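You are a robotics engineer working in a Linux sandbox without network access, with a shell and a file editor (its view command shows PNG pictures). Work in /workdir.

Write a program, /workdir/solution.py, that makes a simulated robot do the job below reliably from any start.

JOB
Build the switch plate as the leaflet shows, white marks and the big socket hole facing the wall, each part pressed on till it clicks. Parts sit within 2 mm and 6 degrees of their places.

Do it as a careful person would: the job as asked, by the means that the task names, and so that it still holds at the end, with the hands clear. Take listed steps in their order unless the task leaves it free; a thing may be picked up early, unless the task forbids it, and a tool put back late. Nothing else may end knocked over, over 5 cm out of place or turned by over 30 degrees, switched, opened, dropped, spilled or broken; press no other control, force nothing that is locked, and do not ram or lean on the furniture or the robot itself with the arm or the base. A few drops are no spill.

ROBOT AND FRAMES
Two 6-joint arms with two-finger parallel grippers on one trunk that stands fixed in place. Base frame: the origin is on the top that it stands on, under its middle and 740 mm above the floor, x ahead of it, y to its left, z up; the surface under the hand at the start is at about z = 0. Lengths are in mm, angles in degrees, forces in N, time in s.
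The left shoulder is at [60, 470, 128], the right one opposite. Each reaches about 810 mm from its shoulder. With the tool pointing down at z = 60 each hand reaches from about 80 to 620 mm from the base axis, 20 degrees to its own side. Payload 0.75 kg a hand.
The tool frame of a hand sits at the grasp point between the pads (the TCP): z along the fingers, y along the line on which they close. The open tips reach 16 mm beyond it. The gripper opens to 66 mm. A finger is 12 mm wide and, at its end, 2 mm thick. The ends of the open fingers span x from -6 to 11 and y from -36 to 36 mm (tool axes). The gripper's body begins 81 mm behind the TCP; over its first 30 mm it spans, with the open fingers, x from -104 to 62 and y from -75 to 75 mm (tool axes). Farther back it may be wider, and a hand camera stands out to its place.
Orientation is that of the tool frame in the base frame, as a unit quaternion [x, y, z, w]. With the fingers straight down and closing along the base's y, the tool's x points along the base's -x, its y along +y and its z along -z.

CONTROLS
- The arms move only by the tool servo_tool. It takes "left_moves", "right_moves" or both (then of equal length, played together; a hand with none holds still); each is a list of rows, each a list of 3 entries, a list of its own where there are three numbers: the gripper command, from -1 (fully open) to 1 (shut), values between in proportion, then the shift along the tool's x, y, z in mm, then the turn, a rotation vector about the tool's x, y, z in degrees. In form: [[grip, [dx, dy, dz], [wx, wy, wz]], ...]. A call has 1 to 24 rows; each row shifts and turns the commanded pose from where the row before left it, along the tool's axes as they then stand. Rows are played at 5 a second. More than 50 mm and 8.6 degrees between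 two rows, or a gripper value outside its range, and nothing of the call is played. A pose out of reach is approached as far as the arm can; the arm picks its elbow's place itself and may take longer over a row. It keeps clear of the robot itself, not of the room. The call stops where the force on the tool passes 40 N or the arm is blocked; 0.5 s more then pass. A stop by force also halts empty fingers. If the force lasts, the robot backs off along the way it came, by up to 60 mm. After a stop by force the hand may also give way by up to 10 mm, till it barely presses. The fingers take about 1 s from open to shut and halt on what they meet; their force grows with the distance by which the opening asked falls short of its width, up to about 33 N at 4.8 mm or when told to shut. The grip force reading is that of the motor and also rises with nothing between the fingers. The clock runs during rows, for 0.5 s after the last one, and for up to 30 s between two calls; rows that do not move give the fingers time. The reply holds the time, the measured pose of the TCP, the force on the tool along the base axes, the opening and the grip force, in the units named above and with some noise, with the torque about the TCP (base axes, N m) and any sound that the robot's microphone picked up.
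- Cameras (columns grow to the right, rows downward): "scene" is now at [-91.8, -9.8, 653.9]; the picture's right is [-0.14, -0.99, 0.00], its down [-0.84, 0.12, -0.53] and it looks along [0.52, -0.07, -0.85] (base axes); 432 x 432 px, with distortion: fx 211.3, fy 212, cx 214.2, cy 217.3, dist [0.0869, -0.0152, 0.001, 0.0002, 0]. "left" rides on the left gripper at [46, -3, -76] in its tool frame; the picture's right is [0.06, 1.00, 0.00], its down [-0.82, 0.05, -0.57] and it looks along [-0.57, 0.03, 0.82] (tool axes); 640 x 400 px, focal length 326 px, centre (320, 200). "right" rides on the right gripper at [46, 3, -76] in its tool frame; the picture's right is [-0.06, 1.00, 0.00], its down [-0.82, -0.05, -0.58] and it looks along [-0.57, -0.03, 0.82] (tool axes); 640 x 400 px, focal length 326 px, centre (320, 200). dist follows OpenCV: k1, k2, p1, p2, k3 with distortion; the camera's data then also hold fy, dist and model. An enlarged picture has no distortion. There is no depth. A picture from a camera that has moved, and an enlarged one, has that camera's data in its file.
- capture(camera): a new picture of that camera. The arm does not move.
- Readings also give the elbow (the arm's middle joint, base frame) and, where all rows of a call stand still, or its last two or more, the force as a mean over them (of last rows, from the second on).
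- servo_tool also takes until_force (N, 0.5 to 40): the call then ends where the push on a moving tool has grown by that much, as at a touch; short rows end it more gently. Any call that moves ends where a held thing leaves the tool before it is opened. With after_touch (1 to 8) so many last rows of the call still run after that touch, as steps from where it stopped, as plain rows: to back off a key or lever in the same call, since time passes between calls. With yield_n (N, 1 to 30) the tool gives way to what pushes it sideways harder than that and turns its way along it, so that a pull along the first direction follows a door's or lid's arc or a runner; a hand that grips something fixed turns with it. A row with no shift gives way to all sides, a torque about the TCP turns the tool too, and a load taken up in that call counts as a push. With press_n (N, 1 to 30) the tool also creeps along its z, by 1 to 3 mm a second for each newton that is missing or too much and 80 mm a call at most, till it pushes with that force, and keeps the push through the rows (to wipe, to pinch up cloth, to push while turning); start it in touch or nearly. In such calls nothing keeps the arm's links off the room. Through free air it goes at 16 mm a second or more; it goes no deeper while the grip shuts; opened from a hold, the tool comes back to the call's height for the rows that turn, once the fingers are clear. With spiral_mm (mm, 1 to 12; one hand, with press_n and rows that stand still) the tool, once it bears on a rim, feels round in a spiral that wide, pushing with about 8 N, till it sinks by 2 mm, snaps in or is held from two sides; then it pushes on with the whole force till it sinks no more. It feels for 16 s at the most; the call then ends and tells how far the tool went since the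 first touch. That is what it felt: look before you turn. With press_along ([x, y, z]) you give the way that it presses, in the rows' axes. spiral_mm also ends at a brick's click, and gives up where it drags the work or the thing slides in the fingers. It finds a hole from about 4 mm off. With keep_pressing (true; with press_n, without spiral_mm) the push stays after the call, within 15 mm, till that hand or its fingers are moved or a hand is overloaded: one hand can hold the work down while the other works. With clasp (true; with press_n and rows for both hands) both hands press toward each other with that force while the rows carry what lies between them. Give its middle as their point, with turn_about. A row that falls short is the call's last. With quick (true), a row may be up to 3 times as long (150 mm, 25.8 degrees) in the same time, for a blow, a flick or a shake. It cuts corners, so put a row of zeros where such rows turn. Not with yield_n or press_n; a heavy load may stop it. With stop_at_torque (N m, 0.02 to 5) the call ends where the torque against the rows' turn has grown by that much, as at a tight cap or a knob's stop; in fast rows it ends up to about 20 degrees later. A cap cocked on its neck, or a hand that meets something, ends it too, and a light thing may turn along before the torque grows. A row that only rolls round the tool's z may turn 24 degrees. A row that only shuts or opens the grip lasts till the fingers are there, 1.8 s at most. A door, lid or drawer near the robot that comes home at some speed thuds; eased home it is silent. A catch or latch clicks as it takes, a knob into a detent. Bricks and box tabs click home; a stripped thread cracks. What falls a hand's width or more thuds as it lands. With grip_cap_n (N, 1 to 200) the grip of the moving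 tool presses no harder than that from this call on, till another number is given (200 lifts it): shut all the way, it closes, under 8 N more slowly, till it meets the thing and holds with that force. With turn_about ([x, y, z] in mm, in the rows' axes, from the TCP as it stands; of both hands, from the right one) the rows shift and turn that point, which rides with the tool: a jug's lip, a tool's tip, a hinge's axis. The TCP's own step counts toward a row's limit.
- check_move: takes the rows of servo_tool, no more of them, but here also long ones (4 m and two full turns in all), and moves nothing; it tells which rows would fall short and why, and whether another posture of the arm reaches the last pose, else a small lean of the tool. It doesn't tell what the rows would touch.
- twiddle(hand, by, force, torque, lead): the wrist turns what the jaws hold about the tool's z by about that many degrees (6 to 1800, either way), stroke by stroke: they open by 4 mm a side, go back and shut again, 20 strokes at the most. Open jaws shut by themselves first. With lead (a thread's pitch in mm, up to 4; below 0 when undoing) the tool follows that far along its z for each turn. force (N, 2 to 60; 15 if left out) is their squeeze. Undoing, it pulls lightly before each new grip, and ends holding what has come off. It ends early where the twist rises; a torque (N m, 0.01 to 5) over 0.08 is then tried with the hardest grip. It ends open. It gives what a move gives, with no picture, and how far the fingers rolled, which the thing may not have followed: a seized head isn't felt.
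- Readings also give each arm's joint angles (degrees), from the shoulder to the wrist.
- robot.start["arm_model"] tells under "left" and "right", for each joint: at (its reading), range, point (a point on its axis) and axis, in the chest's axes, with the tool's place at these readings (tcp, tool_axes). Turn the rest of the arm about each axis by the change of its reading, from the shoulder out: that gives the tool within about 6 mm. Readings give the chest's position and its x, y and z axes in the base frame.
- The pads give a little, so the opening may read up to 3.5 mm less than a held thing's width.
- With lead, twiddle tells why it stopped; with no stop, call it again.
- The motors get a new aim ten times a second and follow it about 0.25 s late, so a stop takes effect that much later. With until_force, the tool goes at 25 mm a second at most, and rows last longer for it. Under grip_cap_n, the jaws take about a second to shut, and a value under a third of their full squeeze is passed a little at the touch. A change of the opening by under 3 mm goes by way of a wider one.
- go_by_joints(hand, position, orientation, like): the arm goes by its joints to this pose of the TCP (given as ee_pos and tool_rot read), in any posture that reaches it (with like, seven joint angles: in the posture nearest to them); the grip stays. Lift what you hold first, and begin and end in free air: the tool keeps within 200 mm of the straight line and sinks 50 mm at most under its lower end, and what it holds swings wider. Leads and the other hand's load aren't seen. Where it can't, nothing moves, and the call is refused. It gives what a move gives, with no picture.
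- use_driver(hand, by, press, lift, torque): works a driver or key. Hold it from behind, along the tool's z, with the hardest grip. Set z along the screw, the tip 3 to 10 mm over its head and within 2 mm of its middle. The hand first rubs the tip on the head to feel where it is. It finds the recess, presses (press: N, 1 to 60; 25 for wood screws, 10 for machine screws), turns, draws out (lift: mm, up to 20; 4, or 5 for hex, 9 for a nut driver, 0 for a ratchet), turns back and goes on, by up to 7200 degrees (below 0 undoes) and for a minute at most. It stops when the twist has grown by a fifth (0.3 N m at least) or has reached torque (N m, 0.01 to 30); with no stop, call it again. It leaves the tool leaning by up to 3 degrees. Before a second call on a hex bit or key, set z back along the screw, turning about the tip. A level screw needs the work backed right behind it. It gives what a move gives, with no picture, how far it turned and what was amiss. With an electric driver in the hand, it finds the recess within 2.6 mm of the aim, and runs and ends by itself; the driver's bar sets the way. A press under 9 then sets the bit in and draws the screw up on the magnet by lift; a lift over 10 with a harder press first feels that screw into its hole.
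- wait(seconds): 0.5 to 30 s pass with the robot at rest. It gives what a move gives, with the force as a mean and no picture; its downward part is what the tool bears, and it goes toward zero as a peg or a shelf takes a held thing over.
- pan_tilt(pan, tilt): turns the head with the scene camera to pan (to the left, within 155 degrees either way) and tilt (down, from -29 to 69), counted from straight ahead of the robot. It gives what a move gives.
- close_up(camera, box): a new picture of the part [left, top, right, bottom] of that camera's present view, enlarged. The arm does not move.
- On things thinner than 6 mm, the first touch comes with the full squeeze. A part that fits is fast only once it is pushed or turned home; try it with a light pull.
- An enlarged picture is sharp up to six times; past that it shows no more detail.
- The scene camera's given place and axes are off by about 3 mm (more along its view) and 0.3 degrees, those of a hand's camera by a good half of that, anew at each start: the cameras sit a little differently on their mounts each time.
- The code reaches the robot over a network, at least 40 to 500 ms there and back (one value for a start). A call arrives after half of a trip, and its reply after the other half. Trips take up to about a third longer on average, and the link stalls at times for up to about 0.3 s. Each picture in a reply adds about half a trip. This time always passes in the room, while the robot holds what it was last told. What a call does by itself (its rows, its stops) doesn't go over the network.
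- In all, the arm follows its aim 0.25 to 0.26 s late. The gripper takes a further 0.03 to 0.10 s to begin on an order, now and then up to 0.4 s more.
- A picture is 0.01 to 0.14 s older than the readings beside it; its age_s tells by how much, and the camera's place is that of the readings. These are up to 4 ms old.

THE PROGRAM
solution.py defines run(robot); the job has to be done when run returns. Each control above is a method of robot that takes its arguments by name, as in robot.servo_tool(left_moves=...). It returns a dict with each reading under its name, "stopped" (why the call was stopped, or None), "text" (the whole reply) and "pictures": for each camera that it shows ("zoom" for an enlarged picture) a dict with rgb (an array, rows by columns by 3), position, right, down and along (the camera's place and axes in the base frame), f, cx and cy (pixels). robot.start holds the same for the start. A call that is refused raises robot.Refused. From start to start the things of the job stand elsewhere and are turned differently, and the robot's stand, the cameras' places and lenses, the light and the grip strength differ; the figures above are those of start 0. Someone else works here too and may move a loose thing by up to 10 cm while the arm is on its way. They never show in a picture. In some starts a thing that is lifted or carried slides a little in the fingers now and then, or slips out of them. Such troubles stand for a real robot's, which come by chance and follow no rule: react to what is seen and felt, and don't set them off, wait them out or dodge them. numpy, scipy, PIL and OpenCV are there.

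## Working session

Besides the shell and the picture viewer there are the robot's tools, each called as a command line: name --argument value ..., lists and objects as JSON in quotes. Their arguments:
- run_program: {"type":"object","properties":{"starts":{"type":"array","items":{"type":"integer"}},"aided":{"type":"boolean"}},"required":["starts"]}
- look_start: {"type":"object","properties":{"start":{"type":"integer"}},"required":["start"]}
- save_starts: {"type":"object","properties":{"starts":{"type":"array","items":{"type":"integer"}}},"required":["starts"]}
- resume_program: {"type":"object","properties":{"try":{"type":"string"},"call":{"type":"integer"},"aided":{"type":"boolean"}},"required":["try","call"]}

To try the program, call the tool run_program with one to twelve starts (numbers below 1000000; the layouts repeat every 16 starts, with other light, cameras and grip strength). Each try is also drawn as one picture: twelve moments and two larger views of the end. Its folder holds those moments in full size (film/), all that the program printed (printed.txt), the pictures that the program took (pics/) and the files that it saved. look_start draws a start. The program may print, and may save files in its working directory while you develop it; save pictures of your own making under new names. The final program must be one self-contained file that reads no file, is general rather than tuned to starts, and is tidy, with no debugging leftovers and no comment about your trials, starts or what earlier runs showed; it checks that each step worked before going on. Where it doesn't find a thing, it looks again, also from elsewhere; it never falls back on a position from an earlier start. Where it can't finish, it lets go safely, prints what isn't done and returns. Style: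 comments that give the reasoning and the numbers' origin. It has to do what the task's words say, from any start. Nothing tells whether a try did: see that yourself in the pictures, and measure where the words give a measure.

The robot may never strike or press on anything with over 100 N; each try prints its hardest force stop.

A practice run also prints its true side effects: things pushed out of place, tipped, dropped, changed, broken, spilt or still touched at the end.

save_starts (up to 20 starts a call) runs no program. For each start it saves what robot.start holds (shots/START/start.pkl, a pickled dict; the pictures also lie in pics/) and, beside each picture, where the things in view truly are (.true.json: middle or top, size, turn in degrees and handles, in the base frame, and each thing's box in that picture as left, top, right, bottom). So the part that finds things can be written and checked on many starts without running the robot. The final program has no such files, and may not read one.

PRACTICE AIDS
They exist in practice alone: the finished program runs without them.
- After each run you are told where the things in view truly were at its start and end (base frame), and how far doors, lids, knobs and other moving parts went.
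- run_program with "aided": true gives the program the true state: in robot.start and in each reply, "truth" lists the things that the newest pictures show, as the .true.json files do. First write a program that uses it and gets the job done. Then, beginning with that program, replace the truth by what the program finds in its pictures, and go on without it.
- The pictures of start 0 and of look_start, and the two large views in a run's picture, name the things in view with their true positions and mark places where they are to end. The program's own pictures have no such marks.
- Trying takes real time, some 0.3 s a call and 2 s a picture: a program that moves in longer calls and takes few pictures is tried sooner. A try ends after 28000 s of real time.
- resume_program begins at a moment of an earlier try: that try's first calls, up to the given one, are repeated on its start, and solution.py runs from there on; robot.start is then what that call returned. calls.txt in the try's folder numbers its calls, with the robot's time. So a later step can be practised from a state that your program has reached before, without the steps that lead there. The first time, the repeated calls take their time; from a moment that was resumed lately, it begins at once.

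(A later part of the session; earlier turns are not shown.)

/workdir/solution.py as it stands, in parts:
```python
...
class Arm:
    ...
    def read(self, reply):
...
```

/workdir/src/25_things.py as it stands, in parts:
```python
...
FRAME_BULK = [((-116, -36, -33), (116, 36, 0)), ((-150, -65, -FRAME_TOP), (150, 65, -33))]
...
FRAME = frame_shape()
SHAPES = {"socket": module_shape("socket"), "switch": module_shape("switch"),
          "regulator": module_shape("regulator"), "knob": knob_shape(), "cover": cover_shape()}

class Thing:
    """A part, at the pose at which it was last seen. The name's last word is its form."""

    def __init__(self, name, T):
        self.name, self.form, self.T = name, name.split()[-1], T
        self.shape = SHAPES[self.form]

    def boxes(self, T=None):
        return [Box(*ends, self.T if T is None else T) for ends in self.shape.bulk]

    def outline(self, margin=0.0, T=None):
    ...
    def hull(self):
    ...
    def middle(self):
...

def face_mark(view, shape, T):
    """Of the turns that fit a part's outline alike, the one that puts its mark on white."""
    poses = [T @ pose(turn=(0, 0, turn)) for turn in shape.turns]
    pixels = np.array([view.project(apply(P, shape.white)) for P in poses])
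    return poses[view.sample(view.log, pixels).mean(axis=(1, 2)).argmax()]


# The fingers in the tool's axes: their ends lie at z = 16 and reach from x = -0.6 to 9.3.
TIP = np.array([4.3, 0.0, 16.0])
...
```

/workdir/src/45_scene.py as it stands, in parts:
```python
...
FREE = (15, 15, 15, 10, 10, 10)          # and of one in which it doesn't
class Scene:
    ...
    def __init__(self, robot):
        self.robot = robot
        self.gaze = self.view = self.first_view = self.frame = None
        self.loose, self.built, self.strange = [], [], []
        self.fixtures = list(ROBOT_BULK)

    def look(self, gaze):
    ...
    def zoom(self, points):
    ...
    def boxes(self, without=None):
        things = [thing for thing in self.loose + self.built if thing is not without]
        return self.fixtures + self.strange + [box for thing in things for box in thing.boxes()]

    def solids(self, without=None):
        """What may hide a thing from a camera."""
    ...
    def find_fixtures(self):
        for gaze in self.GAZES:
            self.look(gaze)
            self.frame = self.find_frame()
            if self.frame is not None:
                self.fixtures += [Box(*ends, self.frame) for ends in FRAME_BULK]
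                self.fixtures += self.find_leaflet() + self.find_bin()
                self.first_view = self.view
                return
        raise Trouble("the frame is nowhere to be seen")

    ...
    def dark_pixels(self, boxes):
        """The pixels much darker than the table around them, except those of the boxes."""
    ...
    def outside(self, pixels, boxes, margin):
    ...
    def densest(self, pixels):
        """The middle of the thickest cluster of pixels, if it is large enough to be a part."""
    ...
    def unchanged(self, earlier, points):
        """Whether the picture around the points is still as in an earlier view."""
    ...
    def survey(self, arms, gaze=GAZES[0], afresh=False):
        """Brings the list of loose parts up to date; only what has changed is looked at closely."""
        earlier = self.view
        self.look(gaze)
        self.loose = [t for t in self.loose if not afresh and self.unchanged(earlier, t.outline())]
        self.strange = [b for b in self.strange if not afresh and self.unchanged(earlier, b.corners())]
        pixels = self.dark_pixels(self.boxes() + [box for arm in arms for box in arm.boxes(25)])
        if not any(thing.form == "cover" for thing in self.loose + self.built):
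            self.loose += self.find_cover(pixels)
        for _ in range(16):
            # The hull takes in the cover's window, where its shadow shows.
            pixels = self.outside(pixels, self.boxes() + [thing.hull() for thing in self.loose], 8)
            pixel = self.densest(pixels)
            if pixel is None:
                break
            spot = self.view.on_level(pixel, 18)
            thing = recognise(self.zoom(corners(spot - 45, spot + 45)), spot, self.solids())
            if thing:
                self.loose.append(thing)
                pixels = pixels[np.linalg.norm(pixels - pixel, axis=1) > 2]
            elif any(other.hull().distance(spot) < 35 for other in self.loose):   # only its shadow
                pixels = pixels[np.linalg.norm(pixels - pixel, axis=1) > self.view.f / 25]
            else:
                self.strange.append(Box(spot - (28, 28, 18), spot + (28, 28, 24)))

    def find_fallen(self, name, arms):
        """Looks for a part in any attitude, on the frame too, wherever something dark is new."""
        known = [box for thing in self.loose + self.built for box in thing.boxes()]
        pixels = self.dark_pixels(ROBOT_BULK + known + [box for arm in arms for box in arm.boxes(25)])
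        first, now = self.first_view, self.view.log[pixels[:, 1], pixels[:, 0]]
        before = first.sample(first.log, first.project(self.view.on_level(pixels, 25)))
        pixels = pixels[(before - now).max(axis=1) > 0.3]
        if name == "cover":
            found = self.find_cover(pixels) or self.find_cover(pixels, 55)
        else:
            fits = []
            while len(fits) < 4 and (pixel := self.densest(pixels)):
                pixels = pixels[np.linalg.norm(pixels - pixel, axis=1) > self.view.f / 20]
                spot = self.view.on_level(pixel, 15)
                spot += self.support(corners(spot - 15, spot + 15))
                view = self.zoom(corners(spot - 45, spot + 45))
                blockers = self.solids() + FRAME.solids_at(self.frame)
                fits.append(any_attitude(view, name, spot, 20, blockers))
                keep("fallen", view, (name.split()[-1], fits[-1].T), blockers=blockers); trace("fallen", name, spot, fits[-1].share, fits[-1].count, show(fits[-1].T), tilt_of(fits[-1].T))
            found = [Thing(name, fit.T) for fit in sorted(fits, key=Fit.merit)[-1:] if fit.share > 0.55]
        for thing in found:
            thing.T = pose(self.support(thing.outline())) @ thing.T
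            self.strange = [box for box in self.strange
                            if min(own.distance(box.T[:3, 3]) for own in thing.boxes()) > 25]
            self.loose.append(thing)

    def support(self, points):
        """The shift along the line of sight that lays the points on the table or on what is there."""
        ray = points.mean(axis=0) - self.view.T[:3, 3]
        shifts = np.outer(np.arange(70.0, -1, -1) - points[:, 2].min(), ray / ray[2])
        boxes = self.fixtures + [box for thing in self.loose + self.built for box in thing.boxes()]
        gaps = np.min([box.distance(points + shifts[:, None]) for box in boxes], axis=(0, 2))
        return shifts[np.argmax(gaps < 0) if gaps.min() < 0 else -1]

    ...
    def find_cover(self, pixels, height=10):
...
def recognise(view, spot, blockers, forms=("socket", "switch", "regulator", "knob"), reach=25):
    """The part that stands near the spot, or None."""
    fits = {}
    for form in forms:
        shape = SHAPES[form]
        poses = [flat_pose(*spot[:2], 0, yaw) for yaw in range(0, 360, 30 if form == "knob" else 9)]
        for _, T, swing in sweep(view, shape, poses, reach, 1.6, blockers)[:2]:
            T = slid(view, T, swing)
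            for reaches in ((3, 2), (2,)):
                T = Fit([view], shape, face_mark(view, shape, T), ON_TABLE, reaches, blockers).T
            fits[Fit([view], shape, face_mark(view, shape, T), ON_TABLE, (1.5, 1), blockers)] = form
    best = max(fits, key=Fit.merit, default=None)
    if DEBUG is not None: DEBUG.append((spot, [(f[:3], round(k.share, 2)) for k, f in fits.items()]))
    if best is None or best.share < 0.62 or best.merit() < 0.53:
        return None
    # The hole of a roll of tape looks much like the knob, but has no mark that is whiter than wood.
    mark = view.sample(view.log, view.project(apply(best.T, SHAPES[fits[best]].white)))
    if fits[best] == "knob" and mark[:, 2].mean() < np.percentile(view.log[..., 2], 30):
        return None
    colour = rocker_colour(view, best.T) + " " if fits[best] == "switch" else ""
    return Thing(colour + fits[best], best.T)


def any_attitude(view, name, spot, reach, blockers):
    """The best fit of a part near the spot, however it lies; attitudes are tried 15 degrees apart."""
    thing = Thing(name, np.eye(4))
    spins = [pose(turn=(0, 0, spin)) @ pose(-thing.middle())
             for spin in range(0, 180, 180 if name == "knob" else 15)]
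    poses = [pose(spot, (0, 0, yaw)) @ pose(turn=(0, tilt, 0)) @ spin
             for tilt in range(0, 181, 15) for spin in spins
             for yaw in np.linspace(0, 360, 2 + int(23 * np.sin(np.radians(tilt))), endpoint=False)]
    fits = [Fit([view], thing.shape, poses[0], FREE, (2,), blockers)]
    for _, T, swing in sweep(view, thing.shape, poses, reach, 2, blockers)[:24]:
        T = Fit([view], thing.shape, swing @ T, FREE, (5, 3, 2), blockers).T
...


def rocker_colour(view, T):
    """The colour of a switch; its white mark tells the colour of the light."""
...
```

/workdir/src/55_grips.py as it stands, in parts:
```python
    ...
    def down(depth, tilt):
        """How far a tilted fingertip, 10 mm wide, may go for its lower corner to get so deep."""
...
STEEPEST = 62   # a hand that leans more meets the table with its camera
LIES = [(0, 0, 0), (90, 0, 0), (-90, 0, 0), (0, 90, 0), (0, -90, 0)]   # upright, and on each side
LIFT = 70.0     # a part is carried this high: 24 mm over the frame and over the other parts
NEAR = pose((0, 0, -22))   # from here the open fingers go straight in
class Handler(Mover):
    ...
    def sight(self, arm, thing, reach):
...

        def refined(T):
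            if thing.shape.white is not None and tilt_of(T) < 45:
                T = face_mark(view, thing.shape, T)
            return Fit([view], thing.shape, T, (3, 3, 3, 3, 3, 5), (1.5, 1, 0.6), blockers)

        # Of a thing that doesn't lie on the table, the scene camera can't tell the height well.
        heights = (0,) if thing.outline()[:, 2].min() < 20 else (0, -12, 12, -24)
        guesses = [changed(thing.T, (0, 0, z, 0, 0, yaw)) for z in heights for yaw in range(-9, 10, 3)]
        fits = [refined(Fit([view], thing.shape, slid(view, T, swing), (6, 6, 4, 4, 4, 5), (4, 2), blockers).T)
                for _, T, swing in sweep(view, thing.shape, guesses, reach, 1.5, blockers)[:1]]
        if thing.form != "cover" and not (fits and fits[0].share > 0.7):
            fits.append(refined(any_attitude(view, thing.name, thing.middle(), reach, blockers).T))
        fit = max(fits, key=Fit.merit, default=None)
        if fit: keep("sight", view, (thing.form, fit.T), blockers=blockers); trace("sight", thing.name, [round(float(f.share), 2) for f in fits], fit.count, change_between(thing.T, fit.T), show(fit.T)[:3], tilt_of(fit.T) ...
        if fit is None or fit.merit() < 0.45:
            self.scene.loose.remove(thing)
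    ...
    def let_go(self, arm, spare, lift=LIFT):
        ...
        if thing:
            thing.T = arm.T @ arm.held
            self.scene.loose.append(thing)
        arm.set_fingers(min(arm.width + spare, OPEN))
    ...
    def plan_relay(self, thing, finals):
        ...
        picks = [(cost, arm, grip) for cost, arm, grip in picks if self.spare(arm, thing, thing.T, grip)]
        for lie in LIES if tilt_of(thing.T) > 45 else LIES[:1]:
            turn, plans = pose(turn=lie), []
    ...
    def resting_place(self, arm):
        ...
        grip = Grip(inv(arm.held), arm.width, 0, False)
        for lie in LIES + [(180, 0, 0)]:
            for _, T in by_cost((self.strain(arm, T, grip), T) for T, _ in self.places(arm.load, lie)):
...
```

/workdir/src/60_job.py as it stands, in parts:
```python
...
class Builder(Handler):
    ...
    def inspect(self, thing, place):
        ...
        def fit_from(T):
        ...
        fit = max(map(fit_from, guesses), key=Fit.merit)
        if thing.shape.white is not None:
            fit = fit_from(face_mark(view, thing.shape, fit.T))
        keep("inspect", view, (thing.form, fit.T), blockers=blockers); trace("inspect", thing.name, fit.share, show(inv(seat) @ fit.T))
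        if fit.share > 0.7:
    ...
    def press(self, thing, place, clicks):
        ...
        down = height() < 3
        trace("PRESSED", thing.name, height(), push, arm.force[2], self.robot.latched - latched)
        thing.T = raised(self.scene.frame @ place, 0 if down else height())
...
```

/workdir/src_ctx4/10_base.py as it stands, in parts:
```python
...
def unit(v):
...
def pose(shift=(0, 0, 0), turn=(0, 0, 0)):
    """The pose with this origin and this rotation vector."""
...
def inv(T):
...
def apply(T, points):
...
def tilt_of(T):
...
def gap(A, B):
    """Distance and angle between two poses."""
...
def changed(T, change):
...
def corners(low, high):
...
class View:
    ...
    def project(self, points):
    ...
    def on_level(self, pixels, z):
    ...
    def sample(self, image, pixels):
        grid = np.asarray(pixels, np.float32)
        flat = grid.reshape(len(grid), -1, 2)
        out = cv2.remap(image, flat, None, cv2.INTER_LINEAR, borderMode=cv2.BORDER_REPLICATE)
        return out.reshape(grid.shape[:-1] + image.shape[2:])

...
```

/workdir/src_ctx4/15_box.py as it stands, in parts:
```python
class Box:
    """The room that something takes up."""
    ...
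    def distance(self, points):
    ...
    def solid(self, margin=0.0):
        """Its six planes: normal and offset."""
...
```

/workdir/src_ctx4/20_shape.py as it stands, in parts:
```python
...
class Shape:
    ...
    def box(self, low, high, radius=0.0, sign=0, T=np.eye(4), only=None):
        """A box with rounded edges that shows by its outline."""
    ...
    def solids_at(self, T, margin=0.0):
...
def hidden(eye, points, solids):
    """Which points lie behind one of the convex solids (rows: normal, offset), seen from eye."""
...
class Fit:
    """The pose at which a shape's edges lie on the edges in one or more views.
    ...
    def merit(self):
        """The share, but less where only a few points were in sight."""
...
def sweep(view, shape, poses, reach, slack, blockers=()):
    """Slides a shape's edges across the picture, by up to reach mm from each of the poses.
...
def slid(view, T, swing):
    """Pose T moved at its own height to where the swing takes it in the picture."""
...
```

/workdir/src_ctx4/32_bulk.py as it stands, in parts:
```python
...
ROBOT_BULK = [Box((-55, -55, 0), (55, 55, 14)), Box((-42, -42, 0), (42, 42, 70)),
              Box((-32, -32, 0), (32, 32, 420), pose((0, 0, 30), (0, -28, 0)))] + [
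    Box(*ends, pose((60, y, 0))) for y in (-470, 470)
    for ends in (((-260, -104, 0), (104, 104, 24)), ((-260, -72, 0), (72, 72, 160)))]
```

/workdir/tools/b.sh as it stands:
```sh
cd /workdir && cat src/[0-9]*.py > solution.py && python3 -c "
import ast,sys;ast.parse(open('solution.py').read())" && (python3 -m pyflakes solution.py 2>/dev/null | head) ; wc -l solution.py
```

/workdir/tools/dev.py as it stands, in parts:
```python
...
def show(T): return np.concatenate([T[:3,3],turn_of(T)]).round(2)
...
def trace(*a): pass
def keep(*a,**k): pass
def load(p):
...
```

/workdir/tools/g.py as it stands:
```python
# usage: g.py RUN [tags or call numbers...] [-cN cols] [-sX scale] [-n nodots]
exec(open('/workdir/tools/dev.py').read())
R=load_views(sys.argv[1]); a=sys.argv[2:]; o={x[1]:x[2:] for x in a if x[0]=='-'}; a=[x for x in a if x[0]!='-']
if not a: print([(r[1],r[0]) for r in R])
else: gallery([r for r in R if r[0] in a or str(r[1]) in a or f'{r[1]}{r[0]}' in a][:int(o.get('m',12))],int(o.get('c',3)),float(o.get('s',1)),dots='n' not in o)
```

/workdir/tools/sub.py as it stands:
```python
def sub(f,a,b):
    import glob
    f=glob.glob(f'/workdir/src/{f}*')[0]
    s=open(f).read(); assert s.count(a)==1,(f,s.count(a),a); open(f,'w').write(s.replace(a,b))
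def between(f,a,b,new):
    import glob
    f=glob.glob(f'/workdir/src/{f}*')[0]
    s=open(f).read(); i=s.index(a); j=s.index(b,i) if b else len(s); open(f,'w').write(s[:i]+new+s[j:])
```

```bash
cd /workdir && sed -i 's/self.robot.latched - latched)/self.robot.latched - clicks)/' src/60_job.py && cat > tools/lint.py <<'EOF'
import symtable,builtins,sys,ast
src=open('/workdir/solution.py').read(); top=symtable.symtable(src,'s','exec')
known={s.get_name() for s in top.get_symbols() if s.is_assigned() or s.is_imported() or s.is_namespace()}|set(dir(builtins))
def walk(t):
    for s in t.get_symbols():
        if s.is_referenced() and s.is_global() and s.get_name() not in known: print('UNDEFINED',s.get_name(),'in',t.get_name(),t.get_lineno())
    for c in t.get_children(): walk(c)
walk(top)
tree=ast.parse(src)
if len(sys.argv)>1:
    used={n.id for n in ast.walk(tree) if isinstance(n,ast.Name) and isinstance(n.ctx,ast.Load)}|{n.attr for n in ast.walk(tree) if isinstance(n,ast.Attribute) and isinstance(n.ctx,ast.Load)}
    for n in ast.walk(tree):
        if isinstance(n,(ast.FunctionDef,ast.ClassDef)) and n.name not in used and not n.name.startswith('__'): print('unused def',n.name)
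        if isinstance(n,ast.Attribute) and isinstance(n.ctx,ast.Store) and n.attr not in used: print('unused attr',n.attr)
        if isinstance(n,ast.FunctionDef):
            loads={m.id for m in ast.walk(n) if isinstance(m,ast.Name) and isinstance(m.ctx,ast.Load)}
            for x in {m.id for m in ast.walk(n) if isinstance(m,ast.Name) and isinstance(m.ctx,ast.Store)}|{a.arg for a in n.args.args}:
                if x not in loads and x not in('_','self'): print('unused local',x,'in',n.name)
    for s in top.get_symbols():
        if s.is_assigned() and s.get_name() not in used: print('unused global',s.get_name())
EOF
echo "python3 /workdir/tools/lint.py" >> tools/b.sh; sh tools/b.sh; for s in 138 1 2; do echo "## $s"; grep -E "DROP|TRUTH|fallen|TROUBLE|==|sight|REPLAN|inspect|ASKEW" runs/024_start$s/trace.txt | sed -n '/DROP/,$p' | head -20 | cut -c1-170; done
```

```text
1891 solution.py
## 138
[124] DROP socket 0.88 [314.54 -28.29  71.77  -1.72  -0.31 -84.04]
[126] TROUBLE the socket has slipped out of the fingers
[135] TRUTH socket module [317.0, -34.0, 64.0] -89.0 0
[136] fallen socket [301.56 -40.85  60.  ] 0.98 236 [318.39 -39.39  41.85  -0.3    0.47 -89.2 ] 0.5
[136] fallen socket [345.95 -47.18  60.  ] 0.97 234 [318.76 -39.6   41.49  -0.52   0.16 -89.31] 0.49
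[136] == socket 1
[139] sight socket [0.97] 238 [-1.   -1.    0.59 -0.53 -0.82 -0.11] [315.09 -40.24  45.79] 0.54
[141] sight socket [0.97] 238 [ 0.12  0.03  0.09  0.08  0.17 -0.01] [315.21 -40.21  45.88] 0.38
[189] inspect socket 1.0 [ 0.21 -0.15  1.19 -0.02 -0.28 -0.12]
## 1
[96] DROP socket 0.51 [ 347.54  100.39   62.4    -0.6     0.15 -146.56]
[98] TROUBLE the socket has slipped out of the fingers
[108] TRUTH socket module [289.0, 30.0, 18.0] 72.0 180
[108] fallen socket [274.86  22.11  15.  ] 0.95 110 [ 293.71   24.27   38.07  104.73 -145.63    0.67] 179.25
[108] == relay socket left [ 198.27  -34.18   22.2   -37.89 -104.09  104.09] 30
[111] sight socket [0.96] 113 [ 0.74 -1.63  0.2   1.84  2.76 -0.03] [296.11  22.79  35.5 ] 176.77
[111] REPLAN socket None
[113] == relay socket left [160.    20.65  22.2   90.     0.     0.  ] 42
[117] sight socket [0.92] 107 [ 0.58  0.04  0.89 -1.11 -3.37  0.39] [296.69  22.84  36.39] 179.66
[119] sight socket [1.0] 113 [ 0.12 -0.14  0.45 -0.17  0.52 -0.15] [296.81  22.69  36.83] 179.77
[147] TRUTH socket module [155.0, 10.0, 21.0] -178.0 82
[147] fallen socket [154.14  -3.43  15.  ] 0.98 149 [161.13  21.43  15.96  81.15   1.88   0.52] 81.17
[147] == relay socket right [ 160.  -25.    0.   -0.   -0. -100.] 51
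[151] sight socket [0.66, 0.91] 90 [  3.36 -43.35   5.76   0.3   35.98 176.25] [163.31 -21.99  24.75] 104.23
[151] REPLAN socket None
[154] == relay socket left [160.  50.   0.   0.   0. -80.] 59
[158] sight socket [0.39, 0.98] 131 [ -1.    43.81  -4.96  -0.48  33.93 176.17] [162.31  21.83  19.79] 82.43
[158] REPLAN socket None
[161] == relay socket right [ 160.  -25.    0.   -0.   -0. -100.] 52
[165] sight socket [0.66, 0.84] 95 [   1.54  -45.93    1.91    0.22  -23.22 -178.35] [163.84 -24.11  21.7 ] 97.27
## 2
[128] DROP socket 0.84 [353.25 -79.51  86.79  -0.66   0.1  -76.15]
[130] TROUBLE the socket has slipped out of the fingers
[139] == socket 1
[142] sight socket [0.2, 0.68] 90 [ 27.46  -2.36  21.92 128.53 -99.75  19.09] [379.8  -82.21 108.79] 158.26
[142] REPLAN socket None
[144] == relay socket right [110.   -29.35  22.2   90.     0.     0.  ] 38
[147] sight socket [0.7, 0.65] 78 [ 15.91 -28.68 -17.69  -6.74   1.07   0.64] [ 395.72 -110.89   91.1 ] 151.51
[149] sight socket [0.46, 0.77] 65 [  24.23  -17.88  -19.7   -97.41  -32.48 -127.33] [ 419.95 -128.77   71.4 ] 105.84
[149] TROUBLE the socket has moved
[164] TRUTH socket module [225.0, -59.0, 18.0] -106.0 180
[164] fallen socket [202.93 -65.24  15.  ] 1.0 151 [ 223.06  -64.72   40.08 -107.66  143.18    2.08] 178.43
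[164] == relay socket left [ 254.4   -17.94   22.2   116.4    20.53 -116.4 ] 59
[168] sight socket [0.98] 147 [ 3.31  0.27 -0.02 -1.81  0.22 -0.64] [228.47 -64.8   35.75] 179.59
[175] sight socket [0.51, 0.99] 129 [  -0.53    0.39   -1.02   -1.06   -0.61 -179.96] [227.94 -64.41  34.73] 179.63
[175] TROUBLE the socket has moved
[196] TRUTH socket module [225.0, -59.0, 18.0] -106.0 180
[197] fallen socket [-56.97 211.04  15.  ] 0.38 58 [-41.96 204.35  19.37 -56.81  69.92  63.23] 84.25
[198] fallen socket [ 645.52 -282.79   72.  ] 0.61 94 [ 635.34 -291.66   50.75    9.2    35.25  -17.61] 36.28
[198] == relay socket right [135.  -0.   0.   0.   0. 180.] 24
[201] sight socket [0.52, 0.8] 107 [   6.6    -6.91   34.29   67.74 -135.76  -64.34] [ 632.3  -295.37   92.62] 140.04
```

```bash
cd /workdir && python3 tools/g.py 024_start1 111 151 158 165 -c2 >/dev/null; cp out/a.png out/b.png; python3 tools/g.py 024_start2 142 168 175 201 -c2 > /dev/null; python3 -c "
import cv2,numpy as np
a=cv2.imread('out/a.png');b=cv2.imread('out/b.png');c=np.hstack([b,a]);cv2.imwrite('out/a.png',cv2.resize(c,None,fx=1600/c.shape[1],fy=1600/c.shape[1],interpolation=cv2.INTER_AREA))"
```

```text
(no output)
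```

View /workdir/out/a.png

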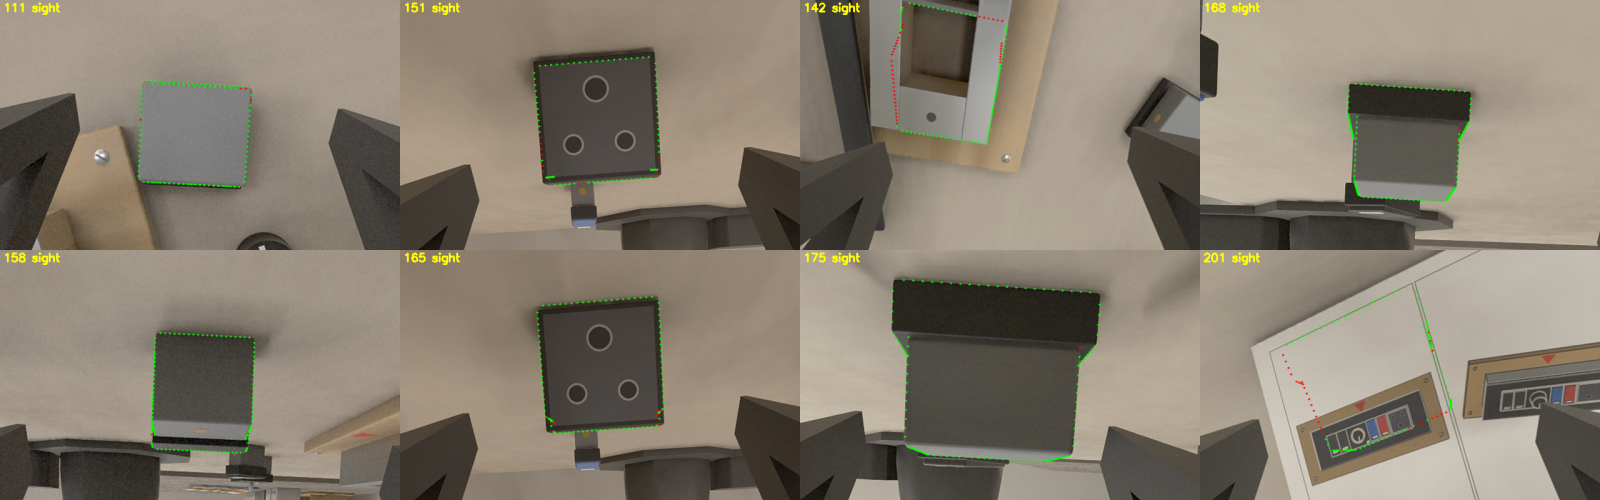

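```bash
cd /workdir && cat > /tmp/e4.py <<'EOF'
exec(open('/workdir/tools/sub.py').read())
sub('25','''    def __init__(self, name, T):
        self.name, self.form, self.T = name, name.split()[-1], T
        self.shape = SHAPES[self.form]
''','''    def __init__(self, name, T, sure=True):
        self.name, self.form, self.T = name, name.split()[-1], T
        self.shape = SHAPES[self.form]
        self.sure = sure   # whether the scene camera has seen it well there
''')
between('25','''def face_mark(''','''# The fingers in the tool''','''def face_mark(view, shape, T, like=None):
    """Of the turns that fit a part's outline alike, the one that puts its mark on white.

    If the mark faces away, it is the turn nearest to the pose 'like'.
    """
    if shape.white is None:
        return T
    poses = [T @ pose(turn=(0, 0, turn)) for turn in shape.turns]
    if unit(view.T[:3, 3] - apply(T, shape.white[0])) @ T[:3, 2] < 0.2:
        return min(poses, key=lambda P: gap(P, T if like is None else like)[1])
    pixels = np.array([view.project(apply(P, shape.white)) for P in poses])
    return poses[view.sample(view.log, pixels).mean(axis=(1, 2)).argmax()]


def looks_dark(view, shape, T, blockers):
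    """Whether a part's head is dark where it shows; the frame and the leaflet have edges like it."""
    head, *others = (Box(*ends, T) for ends in shape.bulk)
    points = apply(head.T, head.half * list(itertools.product((-0.65, 0, 0.65), repeat=3)))
    points = points[~hidden(view.T[:3, 3], points, blockers + [box.solid() for box in others])]
    return len(points) < 4 or (np.median(view.sample(view.log, view.project(points))[:, :2].min(axis=1))
                               < np.percentile(view.log[..., 1], 85) - 0.35)


''')
between('45','''def any_attitude(''','''def rocker_colour''','''def any_attitude(view, thing, reach, blockers):
    """The best fit of a part near its last place, however it lies, or None.

    It is tried on each of its faces first, then in attitudes 15 degrees apart.
    """
    spot, centred = thing.middle(), inv(thing.hull().T) @ thing.T
    level = [pose(spot, (0, 0, yaw)) @ pose(turn=lie) @ centred
             for lie in LIES for yaw in range(0, 360, 10)]
    leaning = [pose(spot, (0, 0, yaw)) @ pose(turn=(0, tilt, 0)) @ pose(turn=(0, 0, spin)) @ centred
               for tilt in range(15, 180, 15) for spin in range(0, 180, 180 if thing.form == "knob" else 15)
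               for yaw in np.linspace(0, 360, 2 + int(23 * np.sin(np.radians(tilt))), endpoint=False)]
    fits = []
    for poses in (level, leaning):
        for _, T, swing in sweep(view, thing.shape, poses, reach, 2, blockers)[:16]:
            T = Fit([view], thing.shape, swing @ T, FREE, (5, 3, 2), blockers).T
            fit = Fit([view], thing.shape, face_mark(view, thing.shape, T, thing.T), FREE, (2, 1.5, 1), blockers)
            if fit.share > 0.7 and looks_dark(view, thing.shape, fit.T, blockers):
                fits.append(fit)
        if fits and max(fits, key=Fit.merit).share > 0.9:
            break
    return max(fits, key=Fit.merit, default=None)


''')
sub('45','''    leaning = [pose(spot''','''    askew = [pose(spot''')
sub('45','''               for tilt in range(15, 180, 15) for spin in range(0, 180, 180 if thing.form == "knob" else 15)
               for yaw in''','''             for tilt in range(15, 180, 15) for spin in range(0, 180, 180 if thing.form == "knob" else 15)
             for yaw in''')
sub('45','''(level, leaning)''','''(level, askew)''')
sub('55','''LIES = [(0, 0, 0), (90, 0, 0), (-90, 0, 0), (0, 90, 0), (0, -90, 0)]   # upright, and on each side
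''','')
sub('25','''

class Thing:''','''
# The ways in which a part can lie: upright, on each side, and upside down.
LIES = [(0, 0, 0), (90, 0, 0), (-90, 0, 0), (0, 90, 0), (0, -90, 0), (180, 0, 0)]


class Thing:''')
sub('55','''for lie in LIES if tilt_of''','''for lie in LIES[:5] if tilt_of''')
sub('55','''for lie in LIES + [(180, 0, 0)]:''','''for lie in LIES:''')
sub('45','''    return Thing(colour + fits[best], best.T)''','''    return Thing(colour + fits[best], best.T, best.share > 0.8)''')
sub('45','''        self.loose = [t for t in self.loose if not afresh and self.unchanged(earlier, t.outline())]
        self.strange = [b for b in self.strange if not afresh and self.unchanged(earlier, b.corners())]
''','''        if afresh:
            self.loose, self.strange = [], []
        self.loose = [t for t in self.loose if t.sure and self.unchanged(earlier, t.outline())]
        self.strange = [box for box in self.strange if self.unchanged(earlier, box.corners())]
''')
between('45','''        known = [box for thing in self.loose + self.built for box in thing.boxes()]
        pixels = self.dark_pixels(ROBOT_BULK''','''    def support(''','''        known = [box for thing in self.loose if thing.sure for box in thing.boxes()]
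        known += [box for thing in self.built for box in thing.boxes()]
        pixels = self.dark_pixels(self.furniture + [box for arm in arms for box in arm.boxes(25)])
        pixels = self.outside(pixels, known, 3)
        first, now = self.first_view, self.view.log[pixels[:, 1], pixels[:, 0]]
        before = first.sample(first.log, first.project(self.view.on_level(pixels, 25)))
        pixels = pixels[(before - now).max(axis=1) > 0.3]
        if name == "cover":
            found = self.find_cover(pixels) or self.find_cover(pixels, 55)
        else:
            fits = []
            for _ in range(5):
                pixel = self.densest(pixels)
                if pixel is None or any(fit.merit() > 0.8 for fit in fits):
                    break
                pixels = pixels[np.linalg.norm(pixels - pixel, axis=1) > self.view.f / 20]
                spot = self.view.on_level(pixel, 15)
                spot += self.support(corners(spot - 15, spot + 15))
                view = self.zoom(corners(spot - 45, spot + 45))
                blockers = self.solids(unsure=False) + FRAME.solids_at(self.frame)
                fit = any_attitude(view, Thing(name, pose(spot - (0, 0, 15))), 25, blockers)
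                fits += [fit] if fit else []
                keep("fallen", view, *([(name.split()[-1], fit.T)] if fit else []), blockers=blockers); trace("fallen", name, spot, *([fit.share, fit.count, show(fit.T), tilt_of(fit.T)] if fit else []))
            found = [Thing(name, fit.T) for fit in sorted(fits, key=Fit.merit)[-1:] if fit.merit() > 0.5]
        for thing in found:
            def apart(box):
                return thing.hull().distance(box.T[:3, 3]) > 25

            # What was first taken for something else there was this part.
            self.strange = list(filter(apart, self.strange))
            self.loose = [other for other in self.loose if other.sure or apart(other.hull())]
            thing.T = pose(self.support(thing.outline())) @ thing.T
            self.loose.append(thing)

''')
sub('45','''                blockers = self.solids(unsure=False) + FRAME.solids_at(self.frame)
''','''                blockers = [box.solid() for box in known] + FRAME.solids_at(self.frame)
''')
sub('45','''        self.fixtures = list(ROBOT_BULK)
''','''        self.furniture, self.work = list(ROBOT_BULK), []   # boxes; the work is frame and board
''')
sub('45','''        return self.fixtures + self.strange + [''','''        return self.furniture + self.work + self.strange + [''')
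sub('45','''                self.fixtures += [Box(*ends, self.frame) for ends in FRAME_BULK]
                self.fixtures += self''','''                self.work = [Box(*ends, self.frame) for ends in FRAME_BULK]
                self.furniture += self''')
sub('45','''        boxes = self.fixtures + [box''','''        boxes = self.work + [box''')
between('55','''        def refined(T):''','''        if fit: keep("sight"''','''        def refined(T):
            T = Fit([view], thing.shape, T, (6, 6, 4, 4, 4, 5), (4, 2), blockers).T
            T = face_mark(view, thing.shape, T, thing.T)
            return Fit([view], thing.shape, T, (3, 3, 3, 3, 3, 5), (1.5, 1, 0.6), blockers)

        # Of a thing that doesn't lie on the table, the scene camera can't tell the height well.
        heights = (0,) if thing.outline()[:, 2].min() < 20 else (0, -12, 12, -24, -36)
        guesses = [changed(thing.T, (0, 0, z, 0, 0, yaw)) for z in heights for yaw in range(-9, 10, 3)]
        fits = [refined(guess) for _, T, swing in sweep(view, thing.shape, guesses, reach, 1.5, blockers)[:1]
                for guess in (slid(view, T, swing), swing @ T)]
        if thing.form != "cover" and not any(fit.share > 0.75 for fit in fits):
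            fits.append(any_attitude(view, thing, reach, blockers))
        fit = max(filter(None, fits), key=Fit.merit, default=None)
''')
sub('55','''[round(float(f.share), 2) for f in fits]''','''[f and round(float(f.share), 2) for f in fits]''')
sub('55','''        if fit is None or fit.merit() < 0.45:''','''        if fit is None or fit.merit() < 0.5:''')
sub('55','''            thing.T = arm.T @ arm.held
''','''            thing.T, thing.sure = arm.T @ arm.held, False
''')
sub('60','''        if thing.shape.white is not None:
            fit = fit_from(face_mark(view, thing.shape, fit.T))
''','''        fit = fit_from(face_mark(view, thing.shape, fit.T))
''')
sub('10','''        grid = np.asarray(pixels, np.float32)
''','''        grid = np.asarray(pixels, np.float32)
        if not grid.size:
            return np.zeros(grid.shape[:-1] + image.shape[2:], image.dtype)
''')
EOF
python3 /tmp/e4.py && sh tools/b.sh && cat tools/g.py | head -20 && cat > /tmp/k.py <<'EOF'
exec(open('/workdir/tools/dev.py').read())
import time
def views(run):
    f=open(f'/workdir/runs/{run}/views.pkl','rb')
    while True:
        try: tag,n,d,items,bl=pickle.load(f)
        except EOFError: return
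        v=object.__new__(View); v.__dict__.update(d); v.rgb=cv2.imdecode(d['rgb'],1); v.log=np.log(v.rgb.astype(np.float32)+25)
        yield tag,n,v,items,bl
for run,ns in (('024_start1',(111,151,158,165)),('024_start2',(142,168,175,201))):
    for tag,n,v,items,bl in views(run):
        if n in ns:
            t0=time.time(); f=any_attitude(v,Thing('socket',items[0][1]),20,bl)
            print(n,f and (round(f.share,2),f.count,show(f.T),round(tilt_of(f.T))),round(time.time()-t0,1))
bad=0;n_=0
for run in ('023_start128','023_start133','023_start140','023_start142'):
    for tag,n,v,items,bl in views(run):
        if tag in('sight','inspect') and items[0][0]!='cover':
            n_+=1
            if not looks_dark(v,SHAPES[items[0][0]],items[0][1],bl): print('not dark',run,n,items[0][0])
print(n_)
EOF
python3 /tmp/k.py; sed -n '/^def views/,/yield/p' /tmp/k.py >> tools/dev.py
```

```text
1931 solution.py
# usage: g.py RUN [tags or call numbers...] [-cN cols] [-sX scale] [-n nodots]
exec(open('/workdir/tools/dev.py').read())
R=load_views(sys.argv[1]); a=sys.argv[2:]; o={x[1]:x[2:] for x in a if x[0]=='-'}; a=[x for x in a if x[0]!='-']
if not a: print([(r[1],r[0]) for r in R])
else: gallery([r for r in R if r[0] in a or str(r[1]) in a or f'{r[1]}{r[0]}' in a][:int(o.get('m',12))],int(o.get('c',3)),float(o.get('s',1)),dots='n' not in o)
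111 (np.float64(0.99), 117, array([ 296.03,   22.83,   35.68,  104.1 , -145.  ,   -4.19]), 177) 0.8
151 (np.float64(0.99), 210, array([ 162.23,   20.03,   16.57,   -1.62,  116.68, -135.22]), 82) 0.9
158 (np.float64(0.98), 131, array([162.31,  21.82,  19.78,  82.41,   0.93,   0.48]), 82) 5.2
165 (np.float64(0.99), 210, array([ 162.79,   20.15,   16.58,   -1.52,  116.74, -135.3 ]), 82) 0.9
142 (np.float64(0.82), 103, array([ 391.55, -105.43,  100.9 , -123.25,   -0.  ,   -4.93]), 123) 5.0
168 (np.float64(0.99), 148, array([ 228.49,  -64.76,   35.76,  107.09, -144.18,   -0.04]), 180) 0.8
175 (np.float64(0.99), 129, array([ 227.94,  -64.36,   34.74, -144.34, -107.44,    0.5 ]), 180) 0.8
201 None 5.5
not dark 023_start142 381 regulator
113
```

run_program --starts '[138,1,2,3,9,12]' --aided true

```text
start 138: the program ran to its end; ended at 896 s after 634 calls; force stops 0; side effects: none; picture: runs/025_start138/film.png
truly, at the start (base frame, mm): socket module middle [480.0, 308.0, 18.0], turned -50.0 degrees; red switch module middle [432.0, -330.0, 19.0], turned -170.0 degrees; blue switch module middle [307.0, 183.0, 19.0], turned 154.0 degrees; fan regulator module middle [368.0, -416.0, 23.0], turned 96.0 degrees; black switch module middle [425.0, 151.0, 19.0], turned 166.0 degrees; black switch module middle [210.0, -482.0, 19.0], turned -18.0 degrees; fan knob middle [215.0, 207.0, 8.0], turned -79.0 degrees; cover plate middle [476.0, -29.0, 21.0], turned -82.0 degrees; insulating tape middle [670.0, -550.0, 10.0], turned -90.0 degrees
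truly, at the end (base frame, mm): socket module middle [340.0, -33.0, 40.0], turned -90.0 degrees; red switch module middle [340.0, -66.0, 40.0], turned -90.0 degrees; blue switch module middle [211.0, -79.0, 11.0], turned -33.0 degrees; fan regulator module middle [368.0, -416.0, 23.0], turned 96.0 degrees; black switch module middle [425.0, 151.0, 19.0], turned 166.0 degrees; black switch module middle [210.0, -482.0, 19.0], turned -18.0 degrees; fan knob middle [215.0, 207.0, 8.0], turned -79.0 degrees; cover plate middle [476.0, -28.0, 21.0], turned -82.0 degrees; parts bin middle [670.0, 400.0, 63.0], turned -90.0 degrees; insulating tape middle [670.0, -550.0, 10.0], turned -90.0 degrees
Setback: the socket has slipped out of the fingers
Setback: no hand can get at the socket
Setback: the red switch has slipped out of the fingers
Setback: no hand can get at the red switch
Setback: the blue switch has slipped out of the fingers
Setback: the blue switch isn't where it was
Setback: no hand can get at the blue switch
Setback: no hand can get at the blue switch
Setback: no hand can get at the blue switch
Setback: no hand can get at the blue switch
Not built in: blue switch, regulator, black switch, black switch, knob, cover

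start 1: the program ran to its end; ended at 901 s after 625 calls; force stops 0; side effects: none; picture: runs/025_start1/film.png
truly, at the start (base frame, mm): socket module middle [503.0, 162.0, 18.0], turned -174.0 degrees; red switch module middle [448.0, -356.0, 19.0], turned 42.0 degrees; blue switch module middle [170.0, 203.0, 19.0], turned -3.0 degrees; fan regulator module middle [247.0, -474.0, 23.0], turned 167.0 degrees; black switch module middle [352.0, 140.0, 19.0], turned -42.0 degrees; black switch module middle [223.0, -348.0, 19.0], turned 52.0 degrees; fan knob middle [355.0, 46.0, 8.0], turned 94.0 degrees; cover plate middle [479.0, -13.0, 19.0], turned 77.0 degrees; cover rest middle [498.0, -143.0, 8.0], turned -88.0 degrees; parts bin middle [670.0, 350.0, 63.0], turned -90.0 degrees; switch plate leaflet middle [671.0, -160.0, 133.0], turned -92.0 degrees
truly, at the end (base frame, mm): socket module middle [340.0, -82.0, 40.0], turned -90.0 degrees; red switch module middle [340.0, -116.0, 40.0], turned -90.0 degrees; blue switch module middle [340.0, -139.0, 40.0], turned -90.0 degrees; fan regulator module middle [340.0, -172.0, 45.0], turned -90.0 degrees; black switch module middle [355.0, 145.0, 19.0], turned -36.0 degrees; black switch module middle [239.0, -328.0, 11.0], turned 51.0 degrees; fan knob middle [355.0, 46.0, 8.0], turned 94.0 degrees; cover plate middle [479.0, -13.0, 19.0], turned 77.0 degrees
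Setback: the socket has slipped out of the fingers
Setback: the socket isn't where it was
Setback: the black switch has slipped out of the fingers
Setback: no hand can get at the black switch
Setback: no hand can get at the black switch
Setback: no hand can get at the black switch
Setback: no hand can get at the black switch
Setback: no hand can get at the black switch
Not built in: black switch, black switch, knob, cover

start 2: the program ran to its end; ended at 1044 s after 783 calls; force stops 0; side effects: none; picture: runs/025_start2/film.png
truly, at the start (base frame, mm): socket module middle [577.0, 148.0, 18.0], turned 81.0 degrees; red switch module middle [495.0, -282.0, 19.0], turned 138.0 degrees; blue switch module middle [206.0, 91.0, 19.0], turned 9.0 degrees; fan regulator module middle [453.0, -420.0, 23.0], turned 2.0 degrees; black switch module middle [197.0, -125.0, 19.0], turned 9.0 degrees; black switch module middle [355.0, -429.0, 19.0], turned -156.0 degrees; fan knob middle [327.0, 125.0, 8.0], turned -70.0 degrees; cover plate middle [480.0, -50.0, 20.0], turned 97.0 degrees; cover rest middle [524.0, -73.0, 8.0], turned -88.0 degrees; switch plate leaflet middle [721.0, -148.0, 133.0], turned -87.0 degrees
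truly, at the end (base frame, mm): socket module middle [390.0, -82.0, 40.0], turned -90.0 degrees; red switch module middle [390.0, -116.0, 40.0], turned -90.0 degrees; blue switch module middle [390.0, -139.0, 40.0], turned -90.0 degrees; fan regulator module middle [390.0, -172.0, 45.0], turned -90.0 degrees; black switch module middle [390.0, -206.0, 41.0], turned -90.0 degrees; black switch module middle [389.0, -344.0, 11.0], turned -113.0 degrees; fan knob middle [327.0, 125.0, 8.0], turned -70.0 degrees; cover plate middle [480.0, -50.0, 20.0], turned 97.0 degrees
Setback: the socket has slipped out of the fingers
Setback: the red switch isn't where it was
Setback: the regulator has slipped out of the fingers
Setback: the black switch has slipped out of the fingers
Setback: the black switch has slipped out of the fingers
Setback: no hand can get at the black switch
Setback: no hand can get at the black switch
Setback: no hand can get at the black switch
Setback: no hand can get at the black switch
Setback: no hand can get at the black switch
Not built in: black switch, knob, cover

start 3: the program ran to its end; ended at 1606 s after 1102 calls; force stops 0; side effects: none; picture: runs/025_start3/film.png
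truly, at the start (base frame, mm): socket module middle [400.0, 104.0, 18.0], turned -37.0 degrees; red switch module middle [78.0, -237.0, 19.0], turned 108.0 degrees; blue switch module middle [139.0, 36.0, 19.0], turned -47.0 degrees; fan regulator module middle [343.0, -409.0, 23.0], turned -38.0 degrees; black switch module middle [99.0, -174.0, 19.0], turned 90.0 degrees; black switch module middle [224.0, -506.0, 19.0], turned -6.0 degrees; fan knob middle [169.0, 101.0, 8.0], turned 149.0 degrees; cover plate middle [443.0, -96.0, 21.0], turned -96.0 degrees; cover rest middle [443.0, -96.0, 8.0], turned -96.0 degrees; switch plate leaflet middle [622.0, -143.0, 133.0], turned -89.0 degrees; parts bin middle [620.0, 350.0, 63.0], turned -90.0 degrees
truly, at the end (base frame, mm): socket module middle [290.0, -82.0, 40.0], turned -90.0 degrees; blue switch module middle [290.0, -139.0, 40.0], turned -90.0 degrees; fan regulator module middle [290.0, -172.0, 45.0], turned -91.0 degrees; black switch module middle [290.0, -206.0, 40.0], turned -90.0 degrees; black switch module middle [290.0, -229.0, 40.0], turned -90.0 degrees; fan knob middle [290.0, -172.0, 66.0], turned -89.0 degrees; cover plate middle [372.0, -94.0, 44.0], turned 172.0 degrees; parts bin middle [620.0, 350.0, 63.0], turned -90.0 degrees; insulating tape middle [620.0, -600.0, 10.0], turned -90.0 degrees
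Setback: the socket isn't where it was
Setback: the blue switch has slipped out of the fingers
Setback: the black switch has slipped out of the fingers
Setback: the knob has slipped out of the fingers
Setback: the cover has slipped out of the fingers
Setback: the cover has moved
Setback: the cover is nowhere to be seen
Setback: the cover is nowhere to be seen
Setback: the cover is nowhere to be seen
Setback: the cover is nowhere to be seen
Not built in: cover

start 9: the program ran to its end; ended at 1288 s after 856 calls; force stops 0; side effects: none; picture: runs/025_start9/film.png
truly, at the start (base frame, mm): socket module middle [53.0, -112.0, 18.0], turned -93.0 degrees; red switch module middle [91.0, -267.0, 19.0], turned 103.0 degrees; blue switch module middle [222.0, 107.0, 19.0], turned 45.0 degrees; fan regulator module middle [120.0, -186.0, 23.0], turned 35.0 degrees; black switch module middle [113.0, 27.0, 19.0], turned 119.0 degrees; black switch module middle [295.0, -301.0, 19.0], turned 38.0 degrees; fan knob middle [391.0, 182.0, 8.0], turned 26.0 degrees; cover plate middle [374.0, -21.0, 19.0], turned -79.0 degrees; cover rest middle [376.0, -91.0, 8.0], turned -91.0 degrees; switch plate leaflet middle [582.0, -84.0, 133.0], turned -91.0 degrees; parts bin middle [570.0, 400.0, 63.0], turned -90.0 degrees
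truly, at the end (base frame, mm): socket module middle [240.0, -32.0, 40.0], turned -90.0 degrees; red switch module middle [240.0, -66.0, 40.0], turned -90.0 degrees; blue switch module middle [240.0, -89.0, 41.0], turned -90.0 degrees; fan regulator module middle [240.0, -122.0, 45.0], turned -90.0 degrees; black switch module middle [240.0, -156.0, 41.0], turned -90.0 degrees; black switch module middle [245.0, -184.0, 62.0], turned -90.0 degrees; fan knob middle [391.0, 182.0, 8.0], turned 26.0 degrees; cover plate middle [374.0, -21.0, 19.0], turned -79.0 degrees; parts bin middle [570.0, 400.0, 63.0], turned -90.0 degrees; insulating tape middle [570.0, -550.0, 10.0], turned -90.0 degrees
Setback: the red switch has slipped out of the fingers
Setback: the regulator has slipped out of the fingers
Setback: the black switch has slipped out of the fingers
Setback: the black switch has slipped out of the fingers
Setback: no hand can get at the black switch
Setback: no hand can get at the black switch
Setback: the black switch isn't where it was
Setback: no hand can get at the black switch
Setback: no hand can get at the black switch
Not built in: black switch, knob, cover

start 12: the program ran to its end; ended at 459 s after 333 calls; force stops 0; side effects: none; picture: runs/025_start12/film.png
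truly, at the start (base frame, mm): socket module middle [307.0, 136.0, 18.0], turned -19.0 degrees; red switch module middle [156.0, -201.0, 19.0], turned 45.0 degrees; blue switch module middle [408.0, 125.0, 19.0], turned -72.0 degrees; fan regulator module middle [111.0, -120.0, 23.0], turned -76.0 degrees; black switch module middle [49.0, 249.0, 19.0], turned -163.0 degrees; black switch module middle [462.0, -268.0, 19.0], turned -15.0 degrees; fan knob middle [114.0, 307.0, 8.0], turned 97.0 degrees; cover plate middle [350.0, -98.0, 15.0], turned 88.0 degrees; insulating tape middle [570.0, -500.0, 10.0], turned -90.0 degrees; parts bin middle [570.0, 450.0, 63.0], turned -90.0 degrees
truly, at the end (base frame, mm): socket module middle [240.0, 17.0, 40.0], turned -90.0 degrees; red switch module middle [68.0, -32.0, 11.0], turned 66.0 degrees; blue switch module middle [408.0, 125.0, 19.0], turned -72.0 degrees; fan regulator module middle [111.0, -120.0, 23.0], turned -76.0 degrees; black switch module middle [49.0, 249.0, 19.0], turned -163.0 degrees; black switch module middle [462.0, -268.0, 19.0], turned -15.0 degrees; fan knob middle [114.0, 307.0, 8.0], turned 97.0 degrees; cover plate middle [350.0, -98.0, 15.0], turned 88.0 degrees; parts bin middle [570.0, 450.0, 63.0], turned -90.0 degrees; insulating tape middle [570.0, -500.0, 10.0], turned -90.0 degrees
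Setback: the socket isn't where it was
Setback: the red switch has slipped out of the fingers
Setback: no hand can get at the red switch
Setback: no hand can get at the red switch
Setback: no hand can get at the red switch
Setback: no hand can get at the red switch
Setback: no hand can get at the red switch
Not built in: red switch, blue switch, regulator, black switch, black switch, knob, cover
```

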